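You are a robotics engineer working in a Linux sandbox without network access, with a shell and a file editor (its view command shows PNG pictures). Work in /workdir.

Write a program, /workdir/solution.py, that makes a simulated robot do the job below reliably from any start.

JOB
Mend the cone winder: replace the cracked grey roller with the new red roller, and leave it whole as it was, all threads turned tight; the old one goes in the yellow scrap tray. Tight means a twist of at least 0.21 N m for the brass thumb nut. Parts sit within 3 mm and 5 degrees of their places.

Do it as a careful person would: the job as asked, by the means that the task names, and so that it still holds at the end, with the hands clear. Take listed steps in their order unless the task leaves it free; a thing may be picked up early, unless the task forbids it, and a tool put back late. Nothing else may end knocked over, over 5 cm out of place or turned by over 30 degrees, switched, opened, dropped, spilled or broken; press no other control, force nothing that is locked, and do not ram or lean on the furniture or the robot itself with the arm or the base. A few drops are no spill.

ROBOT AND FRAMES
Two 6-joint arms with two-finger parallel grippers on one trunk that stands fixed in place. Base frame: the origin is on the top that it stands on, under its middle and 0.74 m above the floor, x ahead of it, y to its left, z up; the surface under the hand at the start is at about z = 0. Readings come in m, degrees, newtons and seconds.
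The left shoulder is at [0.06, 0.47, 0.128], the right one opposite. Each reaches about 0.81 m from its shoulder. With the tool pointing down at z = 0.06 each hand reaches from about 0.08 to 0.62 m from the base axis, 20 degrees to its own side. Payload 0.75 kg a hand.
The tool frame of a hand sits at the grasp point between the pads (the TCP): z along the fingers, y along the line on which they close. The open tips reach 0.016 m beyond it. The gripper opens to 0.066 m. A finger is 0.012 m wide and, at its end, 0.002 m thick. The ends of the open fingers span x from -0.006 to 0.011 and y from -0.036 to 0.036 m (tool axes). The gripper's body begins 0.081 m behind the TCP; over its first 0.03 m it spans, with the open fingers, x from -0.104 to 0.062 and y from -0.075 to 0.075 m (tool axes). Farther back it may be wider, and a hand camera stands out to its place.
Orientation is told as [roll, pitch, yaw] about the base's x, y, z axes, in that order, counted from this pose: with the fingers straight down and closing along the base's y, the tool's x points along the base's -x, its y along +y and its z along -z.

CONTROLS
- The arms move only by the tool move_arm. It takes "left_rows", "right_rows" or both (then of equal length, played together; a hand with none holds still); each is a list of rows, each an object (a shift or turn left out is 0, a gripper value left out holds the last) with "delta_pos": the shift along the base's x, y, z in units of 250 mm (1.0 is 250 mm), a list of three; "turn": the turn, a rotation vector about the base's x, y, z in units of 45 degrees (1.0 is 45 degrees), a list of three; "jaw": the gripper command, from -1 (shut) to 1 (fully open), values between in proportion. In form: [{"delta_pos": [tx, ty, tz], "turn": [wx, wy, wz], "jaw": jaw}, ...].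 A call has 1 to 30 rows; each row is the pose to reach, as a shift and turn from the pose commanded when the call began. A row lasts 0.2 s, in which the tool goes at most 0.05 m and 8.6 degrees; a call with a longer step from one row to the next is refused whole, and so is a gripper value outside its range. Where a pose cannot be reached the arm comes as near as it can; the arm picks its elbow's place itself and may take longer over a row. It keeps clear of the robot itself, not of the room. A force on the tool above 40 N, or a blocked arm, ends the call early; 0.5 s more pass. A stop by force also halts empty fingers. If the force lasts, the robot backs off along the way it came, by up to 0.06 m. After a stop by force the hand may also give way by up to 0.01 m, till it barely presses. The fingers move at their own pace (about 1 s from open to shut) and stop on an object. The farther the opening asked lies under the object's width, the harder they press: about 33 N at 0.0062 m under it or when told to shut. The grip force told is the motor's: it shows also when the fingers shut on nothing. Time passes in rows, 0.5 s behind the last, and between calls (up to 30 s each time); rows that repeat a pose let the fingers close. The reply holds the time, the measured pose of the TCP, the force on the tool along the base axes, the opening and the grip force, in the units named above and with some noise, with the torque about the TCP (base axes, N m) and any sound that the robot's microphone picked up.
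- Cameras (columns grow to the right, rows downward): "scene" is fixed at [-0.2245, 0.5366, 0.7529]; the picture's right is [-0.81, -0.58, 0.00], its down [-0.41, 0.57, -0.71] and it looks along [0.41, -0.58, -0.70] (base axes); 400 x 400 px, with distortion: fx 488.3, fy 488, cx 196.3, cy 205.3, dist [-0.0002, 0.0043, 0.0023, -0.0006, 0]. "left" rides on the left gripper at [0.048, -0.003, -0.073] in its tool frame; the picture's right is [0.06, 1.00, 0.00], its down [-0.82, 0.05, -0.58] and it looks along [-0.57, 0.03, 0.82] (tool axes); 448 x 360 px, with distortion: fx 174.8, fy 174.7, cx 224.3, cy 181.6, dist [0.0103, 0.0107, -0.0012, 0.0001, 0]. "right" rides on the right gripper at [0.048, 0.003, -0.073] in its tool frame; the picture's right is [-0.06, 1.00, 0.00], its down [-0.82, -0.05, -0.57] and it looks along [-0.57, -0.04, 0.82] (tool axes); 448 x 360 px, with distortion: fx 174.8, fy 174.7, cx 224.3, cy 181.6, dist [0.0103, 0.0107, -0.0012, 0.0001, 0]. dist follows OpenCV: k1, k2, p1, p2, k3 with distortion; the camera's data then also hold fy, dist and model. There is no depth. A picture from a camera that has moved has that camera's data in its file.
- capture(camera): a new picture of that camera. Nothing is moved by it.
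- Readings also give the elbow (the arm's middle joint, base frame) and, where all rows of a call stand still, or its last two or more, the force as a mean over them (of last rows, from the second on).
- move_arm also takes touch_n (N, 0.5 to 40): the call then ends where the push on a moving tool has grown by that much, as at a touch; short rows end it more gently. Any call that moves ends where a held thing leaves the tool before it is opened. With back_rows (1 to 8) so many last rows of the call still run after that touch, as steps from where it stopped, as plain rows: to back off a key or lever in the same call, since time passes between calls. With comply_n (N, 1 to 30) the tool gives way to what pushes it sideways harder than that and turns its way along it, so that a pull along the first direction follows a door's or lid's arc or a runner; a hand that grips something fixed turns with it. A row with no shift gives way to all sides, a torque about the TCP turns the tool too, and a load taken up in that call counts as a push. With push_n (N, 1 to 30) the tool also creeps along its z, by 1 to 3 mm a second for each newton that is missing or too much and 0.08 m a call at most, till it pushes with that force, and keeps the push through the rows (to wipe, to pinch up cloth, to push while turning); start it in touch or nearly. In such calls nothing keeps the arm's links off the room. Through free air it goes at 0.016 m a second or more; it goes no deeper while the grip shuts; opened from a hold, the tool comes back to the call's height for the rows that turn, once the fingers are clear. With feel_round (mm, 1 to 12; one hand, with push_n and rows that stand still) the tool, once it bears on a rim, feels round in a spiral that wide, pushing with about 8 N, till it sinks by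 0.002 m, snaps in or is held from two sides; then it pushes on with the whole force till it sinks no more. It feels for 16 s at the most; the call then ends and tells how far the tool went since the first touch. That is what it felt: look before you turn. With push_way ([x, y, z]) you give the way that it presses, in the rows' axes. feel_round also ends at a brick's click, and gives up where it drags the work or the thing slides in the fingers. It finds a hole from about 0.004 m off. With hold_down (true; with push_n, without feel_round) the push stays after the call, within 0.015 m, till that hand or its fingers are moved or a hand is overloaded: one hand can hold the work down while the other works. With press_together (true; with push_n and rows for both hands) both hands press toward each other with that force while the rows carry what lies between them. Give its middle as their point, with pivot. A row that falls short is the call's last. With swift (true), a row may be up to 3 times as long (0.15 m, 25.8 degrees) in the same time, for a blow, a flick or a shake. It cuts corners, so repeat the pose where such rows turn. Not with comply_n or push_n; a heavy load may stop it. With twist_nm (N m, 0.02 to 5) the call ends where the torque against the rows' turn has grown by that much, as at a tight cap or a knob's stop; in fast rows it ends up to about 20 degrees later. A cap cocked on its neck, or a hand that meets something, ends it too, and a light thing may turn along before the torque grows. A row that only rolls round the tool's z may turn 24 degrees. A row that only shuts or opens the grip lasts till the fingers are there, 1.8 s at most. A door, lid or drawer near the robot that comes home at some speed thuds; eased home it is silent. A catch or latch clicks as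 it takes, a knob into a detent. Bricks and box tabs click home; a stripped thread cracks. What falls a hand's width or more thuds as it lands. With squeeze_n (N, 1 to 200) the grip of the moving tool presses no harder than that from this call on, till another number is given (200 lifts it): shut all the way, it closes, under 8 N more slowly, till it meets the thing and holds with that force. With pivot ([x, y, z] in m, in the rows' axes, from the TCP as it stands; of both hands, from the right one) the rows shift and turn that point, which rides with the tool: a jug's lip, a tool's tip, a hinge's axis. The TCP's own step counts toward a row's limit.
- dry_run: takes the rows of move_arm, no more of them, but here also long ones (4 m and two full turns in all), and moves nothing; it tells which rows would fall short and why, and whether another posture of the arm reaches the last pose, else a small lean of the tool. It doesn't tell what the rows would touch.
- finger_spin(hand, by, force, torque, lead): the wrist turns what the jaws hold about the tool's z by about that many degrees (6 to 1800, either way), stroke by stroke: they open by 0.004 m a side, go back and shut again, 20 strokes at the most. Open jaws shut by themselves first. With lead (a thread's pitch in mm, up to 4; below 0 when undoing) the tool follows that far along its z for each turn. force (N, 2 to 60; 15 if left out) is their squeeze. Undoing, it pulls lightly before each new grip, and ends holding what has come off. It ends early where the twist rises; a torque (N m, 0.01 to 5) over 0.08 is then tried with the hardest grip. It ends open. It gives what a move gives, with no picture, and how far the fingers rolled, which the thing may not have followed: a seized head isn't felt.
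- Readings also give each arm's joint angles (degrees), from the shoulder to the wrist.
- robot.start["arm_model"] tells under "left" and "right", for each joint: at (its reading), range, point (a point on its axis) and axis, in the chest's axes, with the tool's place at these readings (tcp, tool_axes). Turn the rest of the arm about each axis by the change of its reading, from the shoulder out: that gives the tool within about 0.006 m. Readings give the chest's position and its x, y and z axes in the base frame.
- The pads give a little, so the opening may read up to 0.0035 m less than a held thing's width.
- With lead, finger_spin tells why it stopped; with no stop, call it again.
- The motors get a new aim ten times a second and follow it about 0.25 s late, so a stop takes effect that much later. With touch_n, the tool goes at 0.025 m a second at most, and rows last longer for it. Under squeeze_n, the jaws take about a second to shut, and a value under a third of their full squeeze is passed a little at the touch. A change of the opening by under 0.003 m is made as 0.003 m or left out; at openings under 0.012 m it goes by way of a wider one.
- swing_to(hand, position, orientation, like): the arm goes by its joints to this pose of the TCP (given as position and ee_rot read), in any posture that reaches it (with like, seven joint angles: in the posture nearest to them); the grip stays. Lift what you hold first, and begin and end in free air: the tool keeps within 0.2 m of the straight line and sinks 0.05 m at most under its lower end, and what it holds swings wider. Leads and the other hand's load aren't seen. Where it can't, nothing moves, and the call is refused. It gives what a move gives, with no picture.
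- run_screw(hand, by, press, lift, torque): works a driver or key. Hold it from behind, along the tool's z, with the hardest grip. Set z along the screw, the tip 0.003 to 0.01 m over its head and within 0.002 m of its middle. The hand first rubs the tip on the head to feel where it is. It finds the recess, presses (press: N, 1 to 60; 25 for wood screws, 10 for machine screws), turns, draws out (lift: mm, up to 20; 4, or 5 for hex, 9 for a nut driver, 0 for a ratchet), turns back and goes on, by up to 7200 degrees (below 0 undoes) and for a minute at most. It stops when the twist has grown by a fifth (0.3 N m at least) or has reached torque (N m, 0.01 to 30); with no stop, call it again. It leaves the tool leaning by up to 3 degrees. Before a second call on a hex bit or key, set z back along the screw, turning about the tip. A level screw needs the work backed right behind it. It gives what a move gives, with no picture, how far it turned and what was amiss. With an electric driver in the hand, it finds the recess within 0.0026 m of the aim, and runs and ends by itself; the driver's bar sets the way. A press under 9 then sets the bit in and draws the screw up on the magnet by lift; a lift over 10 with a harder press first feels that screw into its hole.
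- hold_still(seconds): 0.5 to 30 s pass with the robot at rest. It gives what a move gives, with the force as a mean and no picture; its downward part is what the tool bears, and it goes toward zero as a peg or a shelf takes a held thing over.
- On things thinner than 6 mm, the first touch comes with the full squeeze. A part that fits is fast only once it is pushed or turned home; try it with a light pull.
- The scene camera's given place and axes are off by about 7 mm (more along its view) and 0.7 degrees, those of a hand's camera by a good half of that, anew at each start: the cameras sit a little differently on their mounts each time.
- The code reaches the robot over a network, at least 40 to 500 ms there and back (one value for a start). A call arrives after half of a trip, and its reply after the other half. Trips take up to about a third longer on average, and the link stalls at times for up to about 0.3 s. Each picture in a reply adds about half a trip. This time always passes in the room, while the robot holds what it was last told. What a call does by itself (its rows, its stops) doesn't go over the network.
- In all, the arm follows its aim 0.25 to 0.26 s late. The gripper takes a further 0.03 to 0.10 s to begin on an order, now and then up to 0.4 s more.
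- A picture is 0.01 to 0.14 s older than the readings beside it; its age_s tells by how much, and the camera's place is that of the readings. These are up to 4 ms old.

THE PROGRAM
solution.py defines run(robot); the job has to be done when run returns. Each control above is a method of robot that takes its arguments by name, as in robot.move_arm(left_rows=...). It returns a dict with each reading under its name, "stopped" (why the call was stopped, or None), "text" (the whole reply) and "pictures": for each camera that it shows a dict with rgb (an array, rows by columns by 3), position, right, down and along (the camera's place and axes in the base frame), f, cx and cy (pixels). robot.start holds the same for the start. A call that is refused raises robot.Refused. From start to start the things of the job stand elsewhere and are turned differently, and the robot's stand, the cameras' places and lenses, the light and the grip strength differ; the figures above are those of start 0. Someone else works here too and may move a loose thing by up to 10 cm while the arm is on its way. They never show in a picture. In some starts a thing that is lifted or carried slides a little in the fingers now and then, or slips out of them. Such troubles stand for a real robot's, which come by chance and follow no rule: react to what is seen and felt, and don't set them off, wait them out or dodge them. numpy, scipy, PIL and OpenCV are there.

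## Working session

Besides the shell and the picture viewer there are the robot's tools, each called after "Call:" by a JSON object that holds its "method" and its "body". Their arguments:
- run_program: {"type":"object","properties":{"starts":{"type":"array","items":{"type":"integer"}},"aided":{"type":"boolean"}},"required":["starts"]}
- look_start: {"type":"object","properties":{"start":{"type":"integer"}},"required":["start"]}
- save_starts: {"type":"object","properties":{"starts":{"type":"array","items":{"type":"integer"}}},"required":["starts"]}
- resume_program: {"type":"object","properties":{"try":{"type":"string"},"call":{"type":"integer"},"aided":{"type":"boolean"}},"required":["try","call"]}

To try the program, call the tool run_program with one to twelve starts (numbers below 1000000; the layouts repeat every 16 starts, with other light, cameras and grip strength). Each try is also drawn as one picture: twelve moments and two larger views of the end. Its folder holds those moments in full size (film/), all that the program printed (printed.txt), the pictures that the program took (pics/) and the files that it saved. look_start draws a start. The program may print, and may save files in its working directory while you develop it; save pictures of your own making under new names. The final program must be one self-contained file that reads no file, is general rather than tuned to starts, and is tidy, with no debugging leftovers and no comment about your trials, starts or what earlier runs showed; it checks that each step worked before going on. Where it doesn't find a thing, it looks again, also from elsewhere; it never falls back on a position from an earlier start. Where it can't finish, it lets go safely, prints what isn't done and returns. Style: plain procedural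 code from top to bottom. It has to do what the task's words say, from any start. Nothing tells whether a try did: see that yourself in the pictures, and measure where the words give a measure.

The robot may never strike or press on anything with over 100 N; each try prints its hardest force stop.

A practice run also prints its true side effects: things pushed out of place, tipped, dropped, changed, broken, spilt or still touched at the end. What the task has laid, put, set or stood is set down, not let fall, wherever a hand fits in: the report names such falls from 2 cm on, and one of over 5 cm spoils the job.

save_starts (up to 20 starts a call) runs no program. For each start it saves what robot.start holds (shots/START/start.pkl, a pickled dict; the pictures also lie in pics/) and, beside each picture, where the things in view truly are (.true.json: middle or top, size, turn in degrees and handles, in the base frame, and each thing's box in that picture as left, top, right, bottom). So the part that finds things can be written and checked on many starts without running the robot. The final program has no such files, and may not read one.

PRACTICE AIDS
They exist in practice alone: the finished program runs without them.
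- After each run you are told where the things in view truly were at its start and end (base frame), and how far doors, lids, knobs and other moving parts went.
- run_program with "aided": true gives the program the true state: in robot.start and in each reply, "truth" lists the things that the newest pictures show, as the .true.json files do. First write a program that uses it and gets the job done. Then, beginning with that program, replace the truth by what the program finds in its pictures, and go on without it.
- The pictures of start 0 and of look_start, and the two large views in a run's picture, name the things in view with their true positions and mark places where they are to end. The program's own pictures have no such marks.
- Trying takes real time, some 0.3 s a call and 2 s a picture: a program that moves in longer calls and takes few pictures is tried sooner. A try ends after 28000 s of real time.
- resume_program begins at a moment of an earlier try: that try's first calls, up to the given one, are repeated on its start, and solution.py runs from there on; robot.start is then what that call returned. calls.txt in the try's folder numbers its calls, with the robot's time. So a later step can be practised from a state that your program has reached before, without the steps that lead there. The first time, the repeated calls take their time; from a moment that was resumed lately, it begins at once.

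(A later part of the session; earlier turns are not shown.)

Call:
{"method": "run_program", "body": {"starts": [45,46,47,48,49,50,51,52,53,54,55,56]}}

```text
start 45: the program ran to its end; ended at 452 s after 231 calls; force stops 0; side effects: none; picture: runs/062_start45/film.png
truly, at the start (base frame, m): blue winder base middle [0.184, -0.122, 0.052], turned -89.0 degrees; crank wheel middle [0.183, -0.077, 0.043], turned -89.0 degrees; new red roller middle [0.161, -0.335, 0.03], turned -55.0 degrees; bridge bar middle [0.184, -0.149, 0.044], turned -89.0 degrees; cream winding core middle [0.184, -0.149, 0.099], turned -89.0 degrees; brass thumb nut middle [0.137, -0.15, 0.055], turned -89.0 degrees; brass thumb nut middle [0.231, -0.148, 0.055], turned -89.0 degrees; cracked grey roller middle [0.184, -0.149, 0.042], turned -89.0 degrees; scrap top [0.104, 0.218, 0.004], turned -130.0 degrees; blue towel middle [0.29, 0.466, 0.026], its own corners [[0.234, 0.38, 0.009], [0.267, 0.435, 0.001], [0.325, 0.55, 0.001], [0.23, 0.43, 0.014]], 16% lying open; spares board middle [0.161, -0.335, 0.003], turned -55.0 degrees; cone winder leaflet middle [0.417, -0.056, 0.133], turned -94.0 degrees
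truly, at the end (base frame, m): blue winder base middle [0.184, -0.122, 0.052], turned -89.0 degrees; crank wheel middle [0.183, -0.077, 0.043], turned -89.0 degrees; new red roller middle [0.161, -0.335, 0.03], turned -55.0 degrees; bridge bar middle [0.184, -0.149, 0.044], turned -89.0 degrees; cream winding core middle [0.266, -0.246, 0.018], turned -63.0 degrees; brass thumb nut middle [0.137, -0.15, 0.055], turned -89.0 degrees; brass thumb nut middle [0.231, -0.148, 0.055], turned -89.0 degrees; cracked grey roller middle [0.184, -0.149, 0.042], turned -89.0 degrees; scrap top [0.104, 0.218, 0.004], turned -130.0 degrees; blue towel middle [0.29, 0.466, 0.026], its own corners [[0.234, 0.38, 0.009], [0.267, 0.435, 0.001], [0.325, 0.55, 0.001], [0.23, 0.43, 0.014]], 16% lying open; spares board middle [0.161, -0.335, 0.003], turned -55.0 degrees; yellow scrap tray middle [0.104, 0.218, 0.013], turned -130.0 degrees; cone winder leaflet middle [0.417, -0.056, 0.133], turned -94.0 degrees
  55   !! move_arm t=131.6 stopped=stopped in row 12 (right hand): the held thing left the tool; the commanded pose is now the measured one stopped in
  55   XX go_over: the core slipped
Trouble: the core slipped.
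  86    XX locate: the core is not to be seen within reach
Trouble: the core is not to be seen within reach.
 122    XX locate: the core is not to be seen within reach
Trouble: the core is not to be seen within reach.
 158    XX locate: the core is not to be seen within reach
Trouble: the core is not to be seen within reach.
 194    XX locate: the core is not to be seen within reach
Trouble: the core is not to be seen within reach.
 230    XX locate: the core is not to be seen within reach
Trouble: the core is not to be seen within reach.
Not done: take off the cone core; unscrew the far nut; unscrew the near nut; take off the bar; calibrate the left arm; put the grey roller in the tray; fit the red roller; put the bar back; screw the far nut tight; screw the near nut tight; put the cone core back; take the hand away.
cpu 49.4 calls 231 pics 69

start 46: the program ran to its end; ended at 644 s after 303 calls; force stops 0; side effects: none; picture: runs/062_start46/film.png
truly, at the start (base frame, m): blue winder base middle [0.181, -0.075, 0.052], turned -99.0 degrees; crank wheel middle [0.189, -0.03, 0.043], turned -99.0 degrees; new red roller middle [0.18, -0.326, 0.03], turned -70.0 degrees; bridge bar middle [0.177, -0.102, 0.044], turned -99.0 degrees; cream winding core middle [0.177, -0.102, 0.099], turned -99.0 degrees; brass thumb nut middle [0.131, -0.094, 0.055], turned -99.0 degrees; brass thumb nut middle [0.223, -0.109, 0.055], turned -99.0 degrees; cracked grey roller middle [0.177, -0.102, 0.042], turned -99.0 degrees; scrap top [0.106, 0.243, 0.004], turned -111.0 degrees; blue towel middle [0.29, 0.516, 0.026], its own corners [[0.234, 0.43, 0.009], [0.267, 0.485, 0.001], [0.325, 0.6, 0.001], [0.23, 0.48, 0.014]], 16% lying open; spares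 board middle [0.18, -0.326, 0.003], turned -70.0 degrees; yellow scrap tray middle [0.106, 0.243, 0.013], turned -111.0 degrees; cone winder leaflet middle [0.422, 0.007, 0.133], turned -80.0 degrees
truly, at the end (base frame, m): blue winder base middle [0.181, -0.075, 0.052], turned -99.0 degrees; crank wheel middle [0.188, -0.03, 0.043], turned -95.0 degrees; new red roller middle [0.18, -0.326, 0.03], turned -70.0 degrees; bridge bar middle [0.177, -0.102, 0.044], turned -99.0 degrees; cream winding core middle [0.398, -0.574, 0.043], turned -92.0 degrees; brass thumb nut middle [0.131, -0.094, 0.055], turned -99.0 degrees; brass thumb nut middle [0.232, -0.091, 0.027], turned 133.0 degrees; cracked grey roller middle [0.177, -0.102, 0.042], turned -99.0 degrees; scrap top [0.106, 0.243, 0.004], turned -111.0 degrees; spares board middle [0.18, -0.326, 0.003], turned -70.0 degrees; blue towel middle [0.29, 0.516, 0.026], its own corners [[0.234, 0.43, 0.009], [0.267, 0.485, 0.001], [0.325, 0.6, 0.001], [0.23, 0.48, 0.014]], 16% lying open; yellow scrap tray middle [0.106, 0.243, 0.013], turned -111.0 degrees; cone winder leaflet middle [0.422, 0.007, 0.133], turned -80.0 degrees
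 209   !! move_arm t=430.3 stopped=stopped in row 6 (right hand): the held thing left the tool; the commanded pose is now the measured one stopped in 
 209   XX go_over: the far nut slipped
Trouble: the far nut slipped.
 232    XX locate: the far nut is not to be seen within reach
Trouble: the far nut is not to be seen within reach.
 249    XX locate: the far nut is not to be seen within reach
Trouble: the far nut is not to be seen within reach.
 266    XX locate: the far nut is not to be seen within reach
Trouble: the far nut is not to be seen within reach.
 283    XX locate: the far nut is not to be seen within reach
Trouble: the far nut is not to be seen within reach.
 302    XX locate: the far nut is not to be seen within reach
Trouble: the far nut is not to be seen within reach.
Not done: unscrew the far nut; unscrew the near nut; take off the bar; calibrate the left arm; put the grey roller in the tray; fit the red roller; put the bar back; screw the far nut tight; screw the near nut tight; put the cone core back; take the hand away.
cpu 47.8 calls 303 pics 73

start 47: the program ran to its end; ended at 2251 s after 1109 calls; force stops 0; side effects: none; picture: runs/062_start47/film.png
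truly, at the start (base frame, m): blue winder base middle [0.185, -0.104, 0.052], turned -96.0 degrees; crank wheel middle [0.19, -0.059, 0.043], turned -96.0 degrees; new red roller middle [0.219, -0.371, 0.03], turned -101.0 degrees; bridge bar middle [0.182, -0.131, 0.044], turned -96.0 degrees; cream winding core middle [0.182, -0.131, 0.099], turned -96.0 degrees; brass thumb nut middle [0.135, -0.126, 0.055], turned -96.0 degrees; brass thumb nut middle [0.228, -0.136, 0.055], turned -96.0 degrees; cracked grey roller middle [0.182, -0.131, 0.042], turned -96.0 degrees; scrap top [0.218, 0.229, 0.004], turned -74.0 degrees; blue towel middle [0.29, 0.466, 0.026], its own corners [[0.234, 0.38, 0.009], [0.267, 0.435, 0.001], [0.325, 0.55, 0.001], [0.23, 0.43, 0.014]], 16% lying open; spares board middle [0.219, -0.371, 0.003], turned -101.0 degrees; cone winder leaflet middle [0.417, -0.104, 0.133], turned -92.0 degrees; yellow scrap tray middle [0.218, 0.229, 0.013], turned -74.0 degrees
truly, at the end (base frame, m): blue winder base middle [0.184, -0.105, 0.052], turned -97.0 degrees; crank wheel middle [0.19, -0.061, 0.043], turned -97.0 degrees; new red roller middle [0.181, -0.133, 0.042], turned -116.0 degrees; bridge bar middle [0.18, -0.133, 0.044], turned -97.0 degrees; cream winding core middle [0.181, -0.133, 0.099], turned -97.0 degrees; brass thumb nut middle [0.134, -0.127, 0.055], turned 125.0 degrees; brass thumb nut middle [0.228, -0.138, 0.055], turned 125.0 degrees; cracked grey roller middle [0.215, 0.228, 0.028], turned 15.0 degrees; scrap top [0.218, 0.229, 0.004], turned -74.0 degrees; spares board middle [0.219, -0.371, 0.003], turned -101.0 degrees; blue towel middle [0.29, 0.466, 0.026], its own corners [[0.234, 0.38, 0.009], [0.267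, 0.435, 0.001], [0.325, 0.55, 0.001], [0.23, 0.43, 0.014]], 16% lying open; yellow scrap tray middle [0.218, 0.229, 0.013], turned -74.0 degrees; cone winder leaflet middle [0.417, -0.104, 0.133], turned -92.0 degrees
The far nut is tight: the wrist read 0.44 N m.
The near nut is tight: the wrist read 0.47 N m.
The winder is mended.
cpu 28.5 calls 1109 pics 134

start 48: the program ran to its end; ended at 2316 s after 1070 calls; force stops 0; side effects: none; picture: runs/062_start48/film.png
truly, at the start (base frame, m): blue winder base middle [0.163, 0.037, 0.052], turned -79.0 degrees; crank wheel middle [0.155, 0.082, 0.043], turned -79.0 degrees; new red roller middle [0.213, -0.262, 0.03], turned -116.0 degrees; bridge bar middle [0.169, 0.01, 0.044], turned -79.0 degrees; cream winding core middle [0.169, 0.01, 0.099], turned -79.0 degrees; brass thumb nut middle [0.122, 0.002, 0.055], turned -79.0 degrees; brass thumb nut middle [0.215, 0.019, 0.055], turned -79.0 degrees; cracked grey roller middle [0.169, 0.01, 0.042], turned -79.0 degrees; scrap top [0.159, 0.291, 0.004], turned -92.0 degrees; cone winder leaflet middle [0.43, -0.08, 0.133], turned -85.0 degrees; yellow scrap tray middle [0.159, 0.291, 0.013], turned -92.0 degrees; spares board middle [0.213, -0.262, 0.003], turned -116.0 degrees; blue towel middle [0.29, 0.566, 0.026], its own corners [[0.234, 0.48, 0.009], [0.267, 0.535, 0.001], [0.325, 0.65, 0.001], [0.23, 0.53, 0.014]], 16% lying open
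truly, at the end (base frame, m): blue winder base middle [0.163, 0.037, 0.052], turned -79.0 degrees; crank wheel middle [0.155, 0.082, 0.043], turned -79.0 degrees; new red roller middle [0.168, 0.01, 0.042], turned -104.0 degrees; bridge bar middle [0.169, 0.011, 0.044], turned -79.0 degrees; cream winding core middle [0.168, 0.01, 0.099], turned -79.0 degrees; brass thumb nut middle [0.122, 0.002, 0.055], turned 145.0 degrees; brass thumb nut middle [0.215, 0.019, 0.055], turned 140.0 degrees; cracked grey roller middle [0.159, 0.292, 0.028], turned 32.0 degrees; scrap top [0.16, 0.291, 0.004], turned -92.0 degrees; yellow scrap tray middle [0.16, 0.291, 0.013], turned -92.0 degrees; spares board middle [0.213, -0.262, 0.003], turned -116.0 degrees; cone winder leaflet middle [0.43, -0.08, 0.133], turned -85.0 degrees
The far nut is tight: the wrist read 0.49 N m.
The near nut is tight: the wrist read 0.44 N m.
The winder is mended.
cpu 29.0 calls 1070 pics 133

start 49: the program ran to its end; ended at 2096 s after 1092 calls; force stops 0; side effects: none; picture: runs/062_start49/film.png
truly, at the start (base frame, m): blue winder base middle [0.139, -0.036, 0.052], turned -95.0 degrees; crank wheel middle [0.143, 0.009, 0.043], turned -95.0 degrees; new red roller middle [0.174, -0.286, 0.03], turned -99.0 degrees; bridge bar middle [0.136, -0.064, 0.044], turned -95.0 degrees; cream winding core middle [0.136, -0.064, 0.099], turned -95.0 degrees; brass thumb nut middle [0.089, -0.06, 0.055], turned -95.0 degrees; brass thumb nut middle [0.183, -0.068, 0.055], turned -95.0 degrees; cracked grey roller middle [0.136, -0.064, 0.042], turned -95.0 degrees; scrap top [0.175, 0.286, 0.004], turned -82.0 degrees; cone winder leaflet middle [0.43, -0.048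, 0.133], turned -100.0 degrees; spares board middle [0.174, -0.286, 0.003], turned -99.0 degrees; yellow scrap tray middle [0.175, 0.286, 0.013], turned -82.0 degrees
truly, at the end (base frame, m): blue winder base middle [0.139, -0.037, 0.052], turned -95.0 degrees; crank wheel middle [0.143, 0.008, 0.043], turned -95.0 degrees; new red roller middle [0.136, -0.065, 0.042], turned -106.0 degrees; bridge bar middle [0.137, -0.064, 0.044], turned -95.0 degrees; cream winding core middle [0.136, -0.064, 0.099], turned -95.0 degrees; brass thumb nut middle [0.089, -0.06, 0.055], turned 126.0 degrees; brass thumb nut middle [0.183, -0.069, 0.055], turned 129.0 degrees; cracked grey roller middle [0.176, 0.287, 0.028], turned 21.0 degrees; scrap top [0.175, 0.286, 0.004], turned -82.0 degrees; yellow scrap tray middle [0.175, 0.286, 0.013], turned -82.0 degrees; spares board middle [0.175, -0.286, 0.003], turned -99.0 degrees; blue towel middle [0.29, 0.516, 0.026], its own corners [[0.234, 0.43, 0.009], [0.267, 0.485, 0.001], [0.325, 0.6, 0.001], [0.23, 0.48, 0.014]], 16% lying open; cone winder leaflet middle [0.43, -0.048, 0.133], turned -100.0 degrees
The far nut is tight: the wrist read 0.42 N m.
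The near nut is tight: the wrist read 0.46 N m.
The winder is mended.
cpu 28.8 calls 1092 pics 137

start 50: the program ran to its end; ended at 1976 s after 1079 calls; force stops 0; side effects: none; picture: runs/062_start50/film.png
truly, at the start (base frame, m): blue winder base middle [0.175, -0.07, 0.052], turned -71.0 degrees; crank wheel middle [0.161, -0.028, 0.043], turned -71.0 degrees; new red roller middle [0.112, -0.291, 0.03], turned -78.0 degrees; bridge bar middle [0.184, -0.096, 0.044], turned -71.0 degrees; cream winding core middle [0.184, -0.096, 0.099], turned -71.0 degrees; brass thumb nut middle [0.139, -0.112, 0.055], turned -71.0 degrees; brass thumb nut middle [0.228, -0.081, 0.055], turned -71.0 degrees; cracked grey roller middle [0.184, -0.096, 0.042], turned -71.0 degrees; scrap top [0.104, 0.259, 0.004], turned -129.0 degrees; blue towel middle [0.29, 0.516, 0.026], its own corners [[0.234, 0.43, 0.009], [0.267, 0.485, 0.001], [0.325, 0.6, 0.001], [0.23, 0.48, 0.014]], 16% lying open; cone winder leaflet middle [0.434, -0.06, 0.133], turned -84.0 degrees; spares board middle [0.112, -0.291, 0.003], turned -78.0 degrees; yellow scrap tray middle [0.104, 0.259, 0.013], turned -129.0 degrees
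truly, at the end (base frame, m): blue winder base middle [0.173, -0.076, 0.052], turned -73.0 degrees; crank wheel middle [0.16, -0.033, 0.043], turned -73.0 degrees; new red roller middle [0.18, -0.103, 0.042], turned -60.0 degrees; bridge bar middle [0.18, -0.103, 0.044], turned -74.0 degrees; cream winding core middle [0.18, -0.102, 0.099], turned -74.0 degrees; brass thumb nut middle [0.136, -0.116, 0.055], turned 150.0 degrees; brass thumb nut middle [0.226, -0.089, 0.055], turned 150.0 degrees; cracked grey roller middle [0.104, 0.261, 0.028], turned 17.0 degrees; scrap top [0.104, 0.259, 0.004], turned -129.0 degrees; blue towel middle [0.29, 0.516, 0.026], its own corners [[0.234, 0.43, 0.009], [0.267, 0.485, 0.001], [0.325, 0.6, 0.001], [0.23, 0.48, 0.014]], 16% lying open; spares board middle [0.111, -0.291, 0.003], turned -78.0 degrees; yellow scrap tray middle [0.104, 0.259, 0.013], turned -129.0 degrees; cone winder leaflet middle [0.434, -0.06, 0.133], turned -84.0 degrees
The far nut is tight: the wrist read 0.55 N m.
The near nut is tight: the wrist read 0.45 N m.
The winder is mended.
cpu 28.9 calls 1079 pics 137

start 51: the program ran to its end; ended at 2590 s after 1137 calls; force stops 0; side effects: none; picture: runs/062_start51/film.png
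truly, at the start (base frame, m): blue winder base middle [0.145, -0.065, 0.052], turned -83.0 degrees; crank wheel middle [0.139, -0.02, 0.043], turned -83.0 degrees; new red roller middle [0.142, -0.283, 0.03], turned -106.0 degrees; bridge bar middle [0.148, -0.092, 0.044], turned -83.0 degrees; cream winding core middle [0.148, -0.092, 0.099], turned -83.0 degrees; brass thumb nut middle [0.102, -0.098, 0.055], turned -83.0 degrees; brass thumb nut middle [0.195, -0.086, 0.055], turned -83.0 degrees; cracked grey roller middle [0.148, -0.092, 0.042], turned -83.0 degrees; scrap top [0.11, 0.284, 0.004], turned -77.0 degrees; cone winder leaflet middle [0.427, 0.015, 0.133], turned -81.0 degrees; spares board middle [0.142, -0.283, 0.003], turned -106.0 degrees; yellow scrap tray middle [0.11, 0.284, 0.013], turned -77.0 degrees
truly, at the end (base frame, m): blue winder base middle [0.144, -0.067, 0.052], turned -83.0 degrees; crank wheel middle [0.139, -0.022, 0.043], turned -83.0 degrees; new red roller middle [0.148, -0.094, 0.042], turned -101.0 degrees; bridge bar middle [0.147, -0.094, 0.044], turned -83.0 degrees; cream winding core middle [0.148, -0.094, 0.099], turned -84.0 degrees; brass thumb nut middle [0.101, -0.1, 0.055], turned 141.0 degrees; brass thumb nut middle [0.194, -0.088, 0.055], turned 140.0 degrees; cracked grey roller middle [0.11, 0.286, 0.028], turned 13.0 degrees; scrap top [0.11, 0.284, 0.004], turned -77.0 degrees; blue towel middle [0.29, 0.516, 0.026], its own corners [[0.234, 0.43, 0.009], [0.267, 0.485, 0.001], [0.325, 0.6, 0.001], [0.23, 0.48, 0.014]], 16% lying open; spares board middle [0.141, -0.283, 0.003], turned -106.0 degrees; yellow scrap tray middle [0.11, 0.284, 0.013], turned -77.0 degrees; cone winder leaflet middle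 [0.427, 0.015, 0.133], turned -81.0 degrees
The far nut is tight: the wrist read 0.47 N m.
The near nut is tight: the wrist read 0.45 N m.
The winder is mended.
cpu 29.0 calls 1137 pics 141

start 52: the program ran to its end; ended at 2323 s after 1176 calls; force stops 0; side effects: none; picture: runs/062_start52/film.png
truly, at the start (base frame, m): blue winder base middle [0.18, 0.004, 0.052], turned -93.0 degrees; crank wheel middle [0.182, 0.049, 0.043], turned -93.0 degrees; new red roller middle [0.122, -0.272, 0.03], turned -127.0 degrees; bridge bar middle [0.178, -0.024, 0.044], turned -93.0 degrees; cream winding core middle [0.178, -0.024, 0.099], turned -93.0 degrees; brass thumb nut middle [0.131, -0.021, 0.055], turned -93.0 degrees; brass thumb nut middle [0.225, -0.026, 0.055], turned -93.0 degrees; cracked grey roller middle [0.178, -0.024, 0.042], turned -93.0 degrees; scrap top [0.156, 0.265, 0.004], turned -122.0 degrees; cone winder leaflet middle [0.438, -0.068, 0.133], turned -99.0 degrees; spares board middle [0.122, -0.272, 0.003], turned -127.0 degrees; yellow scrap tray middle [0.156, 0.265, 0.013], turned -122.0 degrees
truly, at the end (base frame, m): blue winder base middle [0.18, 0.002, 0.052], turned -93.0 degrees; crank wheel middle [0.182, 0.047, 0.043], turned -93.0 degrees; new red roller middle [0.178, -0.025, 0.042], turned -124.0 degrees; bridge bar middle [0.178, -0.024, 0.044], turned -93.0 degrees; cream winding core middle [0.178, -0.025, 0.099], turned -92.0 degrees; brass thumb nut middle [0.131, -0.022, 0.055], turned 128.0 degrees; brass thumb nut middle [0.225, -0.028, 0.055], turned 99.0 degrees; cracked grey roller middle [0.155, 0.265, 0.028], turned 4.0 degrees; scrap top [0.156, 0.265, 0.004], turned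 -122.0 degrees; yellow scrap tray middle [0.156, 0.265, 0.013], turned -122.0 degrees; spares board middle [0.122, -0.272, 0.003], turned -127.0 degrees; blue towel middle [0.29, 0.566, 0.026], its own corners [[0.234, 0.48, 0.009], [0.267, 0.535, 0.001], [0.325, 0.65, 0.001], [0.23, 0.53, 0.014]], 16% lying open; cone winder leaflet middle [0.438, -0.068, 0.133], turned -99.0 degrees
The far nut is tight: the wrist read 0.45 N m.
The near nut is tight: the wrist read 0.43 N m.
The winder is mended.
cpu 30.2 calls 1176 pics 139

start 53: the program ran to its end; ended at 2236 s after 1109 calls; force stops 0; side effects: none; picture: runs/062_start53/film.png
truly, at the start (base frame, m): blue winder base middle [0.158, 0.001, 0.052], turned -75.0 degrees; crank wheel middle [0.146, 0.045, 0.043], turned -75.0 degrees; new red roller middle [0.165, -0.223, 0.03], turned -112.0 degrees; bridge bar middle [0.165, -0.025, 0.044], turned -75.0 degrees; cream winding core middle [0.165, -0.025, 0.099], turned -75.0 degrees; brass thumb nut middle [0.119, -0.037, 0.055], turned -75.0 degrees; brass thumb nut middle [0.21, -0.013, 0.055], turned -75.0 degrees; cracked grey roller middle [0.165, -0.025, 0.042], turned -75.0 degrees; scrap top [0.123, 0.271, 0.004], turned -84.0 degrees; cone winder leaflet middle [0.416, -0.078, 0.133], turned -78.0 degrees; spares board middle [0.165, -0.223, 0.003], turned -112.0 degrees; yellow scrap tray middle [0.123, 0.271, 0.013], turned -84.0 degrees
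truly, at the end (base frame, m): blue winder base middle [0.158, -0.002, 0.052], turned -76.0 degrees; crank wheel middle [0.147, 0.042, 0.043], turned -76.0 degrees; new red roller middle [0.164, -0.028, 0.042], turned -98.0 degrees; bridge bar middle [0.163, -0.029, 0.044], turned -77.0 degrees; cream winding core middle [0.164, -0.029, 0.099], turned -76.0 degrees; brass thumb nut middle [0.118, -0.039, 0.055], turned 146.0 degrees; brass thumb nut middle [0.21, -0.017, 0.055], turned 148.0 degrees; cracked grey roller middle [0.122, 0.271, 0.028], turned 27.0 degrees; scrap top [0.123, 0.271, 0.004], turned -84.0 degrees; yellow scrap tray middle [0.123, 0.271, 0.013], turned -84.0 degrees; spares board middle [0.164, -0.223, 0.003], turned -112.0 degrees; blue towel middle [0.29, 0.566, 0.026], its own corners [[0.234, 0.48, 0.009], [0.267, 0.535, 0.001], [0.325, 0.65, 0.001], [0.23, 0.53, 0.014]], 16% lying open; cone winder leaflet middle [0.416, -0.078, 0.133], turned -78.0 degrees
The far nut is tight: the wrist read 0.47 N m.
The near nut is tight: the wrist read 0.45 N m.
The winder is mended.
cpu 29.9 calls 1109 pics 141

start 54: the program ran to its end; ended at 2092 s after 1111 calls; force stops 0; side effects: none; picture: runs/062_start54/film.png
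truly, at the start (base frame, m): blue winder base middle [0.145, -0.085, 0.052], turned -82.0 degrees; crank wheel middle [0.139, -0.04, 0.043], turned -82.0 degrees; new red roller middle [0.038, -0.288, 0.03], turned -92.0 degrees; bridge bar middle [0.149, -0.112, 0.044], turned -82.0 degrees; cream winding core middle [0.149, -0.112, 0.099], turned -82.0 degrees; brass thumb nut middle [0.102, -0.118, 0.055], turned -82.0 degrees; brass thumb nut middle [0.195, -0.106, 0.055], turned -82.0 degrees; cracked grey roller middle [0.149, -0.112, 0.042], turned -82.0 degrees; scrap top [0.039, 0.25, 0.004], turned -85.0 degrees; blue towel middle [0.24, 0.516, 0.026], its own corners [[0.184, 0.43, 0.009], [0.217, 0.485, 0.001], [0.275, 0.6, 0.001], [0.18, 0.48, 0.014]], 16% lying open
truly, at the end (base frame, m): blue winder base middle [0.144, -0.09, 0.052], turned -83.0 degrees; crank wheel middle [0.138, -0.045, 0.043], turned -83.0 degrees; new red roller middle [0.147, -0.117, 0.042], turned -85.0 degrees; bridge bar middle [0.148, -0.117, 0.044], turned -83.0 degrees; cream winding core middle [0.147, -0.117, 0.099], turned -83.0 degrees; brass thumb nut middle [0.1, -0.123, 0.055], turned 121.0 degrees; brass thumb nut middle [0.194, -0.111, 0.055], turned 140.0 degrees; cracked grey roller middle [0.039, 0.249, 0.028], turned -6.0 degrees; scrap top [0.039, 0.25, 0.004], turned -85.0 degrees; blue towel middle [0.24, 0.516, 0.026], its own corners [[0.184, 0.43, 0.009], [0.217, 0.485, 0.001], [0.275, 0.6, 0.001], [0.18, 0.48, 0.014]], 16% lying open; spares board middle [0.038, -0.288, 0.003], turned -92.0 degrees; yellow scrap tray middle [0.039, 0.25, 0.013], turned -85.0 degrees; cone winder leaflet middle [0.373, -0.115, 0.133], turned -87.0 degrees
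The far nut is tight: the wrist read 0.55 N m.
The near nut is tight: the wrist read 0.56 N m.
The winder is mended.
cpu 28.8 calls 1111 pics 146

start 55: the program ran to its end; ended at 2409 s after 1258 calls; force stops 0; side effects: none; picture: runs/062_start55/film.png
truly, at the start (base frame, m): blue winder base middle [0.169, -0.115, 0.052], turned -109.0 degrees; crank wheel middle [0.184, -0.072, 0.043], turned -109.0 degrees; new red roller middle [0.204, -0.368, 0.03], turned -69.0 degrees; bridge bar middle [0.16, -0.141, 0.044], turned -109.0 degrees; cream winding core middle [0.16, -0.141, 0.099], turned -109.0 degrees; brass thumb nut middle [0.116, -0.125, 0.055], turned -109.0 degrees; brass thumb nut middle [0.205, -0.156, 0.055], turned -109.0 degrees; cracked grey roller middle [0.16, -0.141, 0.042], turned -109.0 degrees; scrap top [0.158, 0.228, 0.004], turned -114.0 degrees; blue towel middle [0.29, 0.466, 0.026], its own corners [[0.234, 0.38, 0.009], [0.267, 0.435, 0.001], [0.325, 0.55, 0.001], [0.23, 0.43, 0.014]], 16% lying open; spares board middle [0.204, -0.368, 0.003], turned -69.0 degrees; cone winder leaflet middle [0.435, -0.155, 0.133], turned -97.0 degrees; yellow scrap tray middle [0.158, 0.228, 0.013], turned -114.0 degrees
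truly, at the end (base frame, m): blue winder base middle [0.169, -0.117, 0.052], turned -109.0 degrees; crank wheel middle [0.183, -0.075, 0.043], turned -109.0 degrees; new red roller middle [0.16, -0.143, 0.042], turned -86.0 degrees; bridge bar middle [0.159, -0.144, 0.044], turned -109.0 degrees; cream winding core middle [0.16, -0.143, 0.099], turned -108.0 degrees; brass thumb nut middle [0.115, -0.128, 0.055], turned 112.0 degrees; brass thumb nut middle [0.204, -0.158, 0.055], turned 97.0 degrees; cracked grey roller middle [0.157, 0.227, 0.028], turned -5.0 degrees; scrap top [0.158, 0.226, 0.004], turned -114.0 degrees; spares board middle [0.204, -0.368, 0.003], turned -69.0 degrees; blue towel middle [0.29, 0.466, 0.026], its own corners [[0.234, 0.38, 0.009], [0.267, 0.435, 0.001], [0.325, 0.55, 0.001], [0.23, 0.43, 0.014]], 16% lying open; yellow scrap tray middle [0.158, 0.226, 0.013], turned -114.0 degrees; cone winder leaflet middle [0.414, -0.122, 0.133], turned -103.0 degrees
 690    XX pass_tip: the bar has shifted in the fingers
Trouble: the bar has shifted in the fingers.
 764    XX pass_tip: the bar has shifted in the fingers
Trouble: the bar has shifted in the fingers.
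The far nut is tight: the wrist read 0.49 N m.
The near nut is tight: the wrist read 0.45 N m.
The winder is mended.
cpu 33.9 calls 1258 pics 176

start 56: the program ran to its end; ended at 2267 s after 1145 calls; force stops 0; side effects: none; picture: runs/062_start56/film.png
truly, at the start (base frame, m): blue winder base middle [0.166, 0.008, 0.052], turned -92.0 degrees; crank wheel middle [0.168, 0.053, 0.043], turned -92.0 degrees; new red roller middle [0.114, -0.26, 0.03], turned -107.0 degrees; bridge bar middle [0.165, -0.02, 0.044], turned -92.0 degrees; cream winding core middle [0.165, -0.02, 0.099], turned -92.0 degrees; brass thumb nut middle [0.118, -0.018, 0.055], turned -92.0 degrees; brass thumb nut middle [0.212, -0.022, 0.055], turned -92.0 degrees; cracked grey roller middle [0.165, -0.02, 0.042], turned -92.0 degrees; scrap top [0.195, 0.311, 0.004], turned -78.0 degrees; cone winder leaflet middle [0.418, -0.001, 0.133], turned -92.0 degrees; yellow scrap tray middle [0.195, 0.311, 0.013], turned -78.0 degrees; spares board middle [0.114, -0.26, 0.003], turned -107.0 degrees
truly, at the end (base frame, m): blue winder base middle [0.165, 0.003, 0.052], turned -93.0 degrees; crank wheel middle [0.168, 0.048, 0.043], turned -93.0 degrees; new red roller middle [0.163, -0.024, 0.042], turned -111.0 degrees; bridge bar middle [0.163, -0.024, 0.044], turned -94.0 degrees; cream winding core middle [0.164, -0.024, 0.099], turned -84.0 degrees; brass thumb nut middle [0.117, -0.021, 0.055], turned 131.0 degrees; brass thumb nut middle [0.21, -0.027, 0.055], turned 130.0 degrees; cracked grey roller middle [0.195, 0.311, 0.028], turned 23.0 degrees; scrap top [0.196, 0.311, 0.004], turned -78.0 degrees; yellow scrap tray middle [0.196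, 0.311, 0.013], turned -78.0 degrees; spares board middle [0.113, -0.26, 0.003], turned -107.0 degrees; blue towel middle [0.29, 0.566, 0.026], its own corners [[0.234, 0.48, 0.009], [0.267, 0.535, 0.001], [0.325, 0.65, 0.001], [0.23, 0.53, 0.014]], 16% lying open; cone winder leaflet middle [0.418, -0.001, 0.133], turned -92.0 degrees
  46    !! move_arm t=102.1 stopped=stopped in row 8 (right hand): the held thing left the tool; the commanded pose is now the measured one stopped in
  46    XX draw_off: the core slipped
Trouble: the core slipped.
The far nut is tight: the wrist read 0.45 N m.
The near nut is tight: the wrist read 0.43 N m.
The winder is mended.
cpu 30.2 calls 1145 pics 148
```

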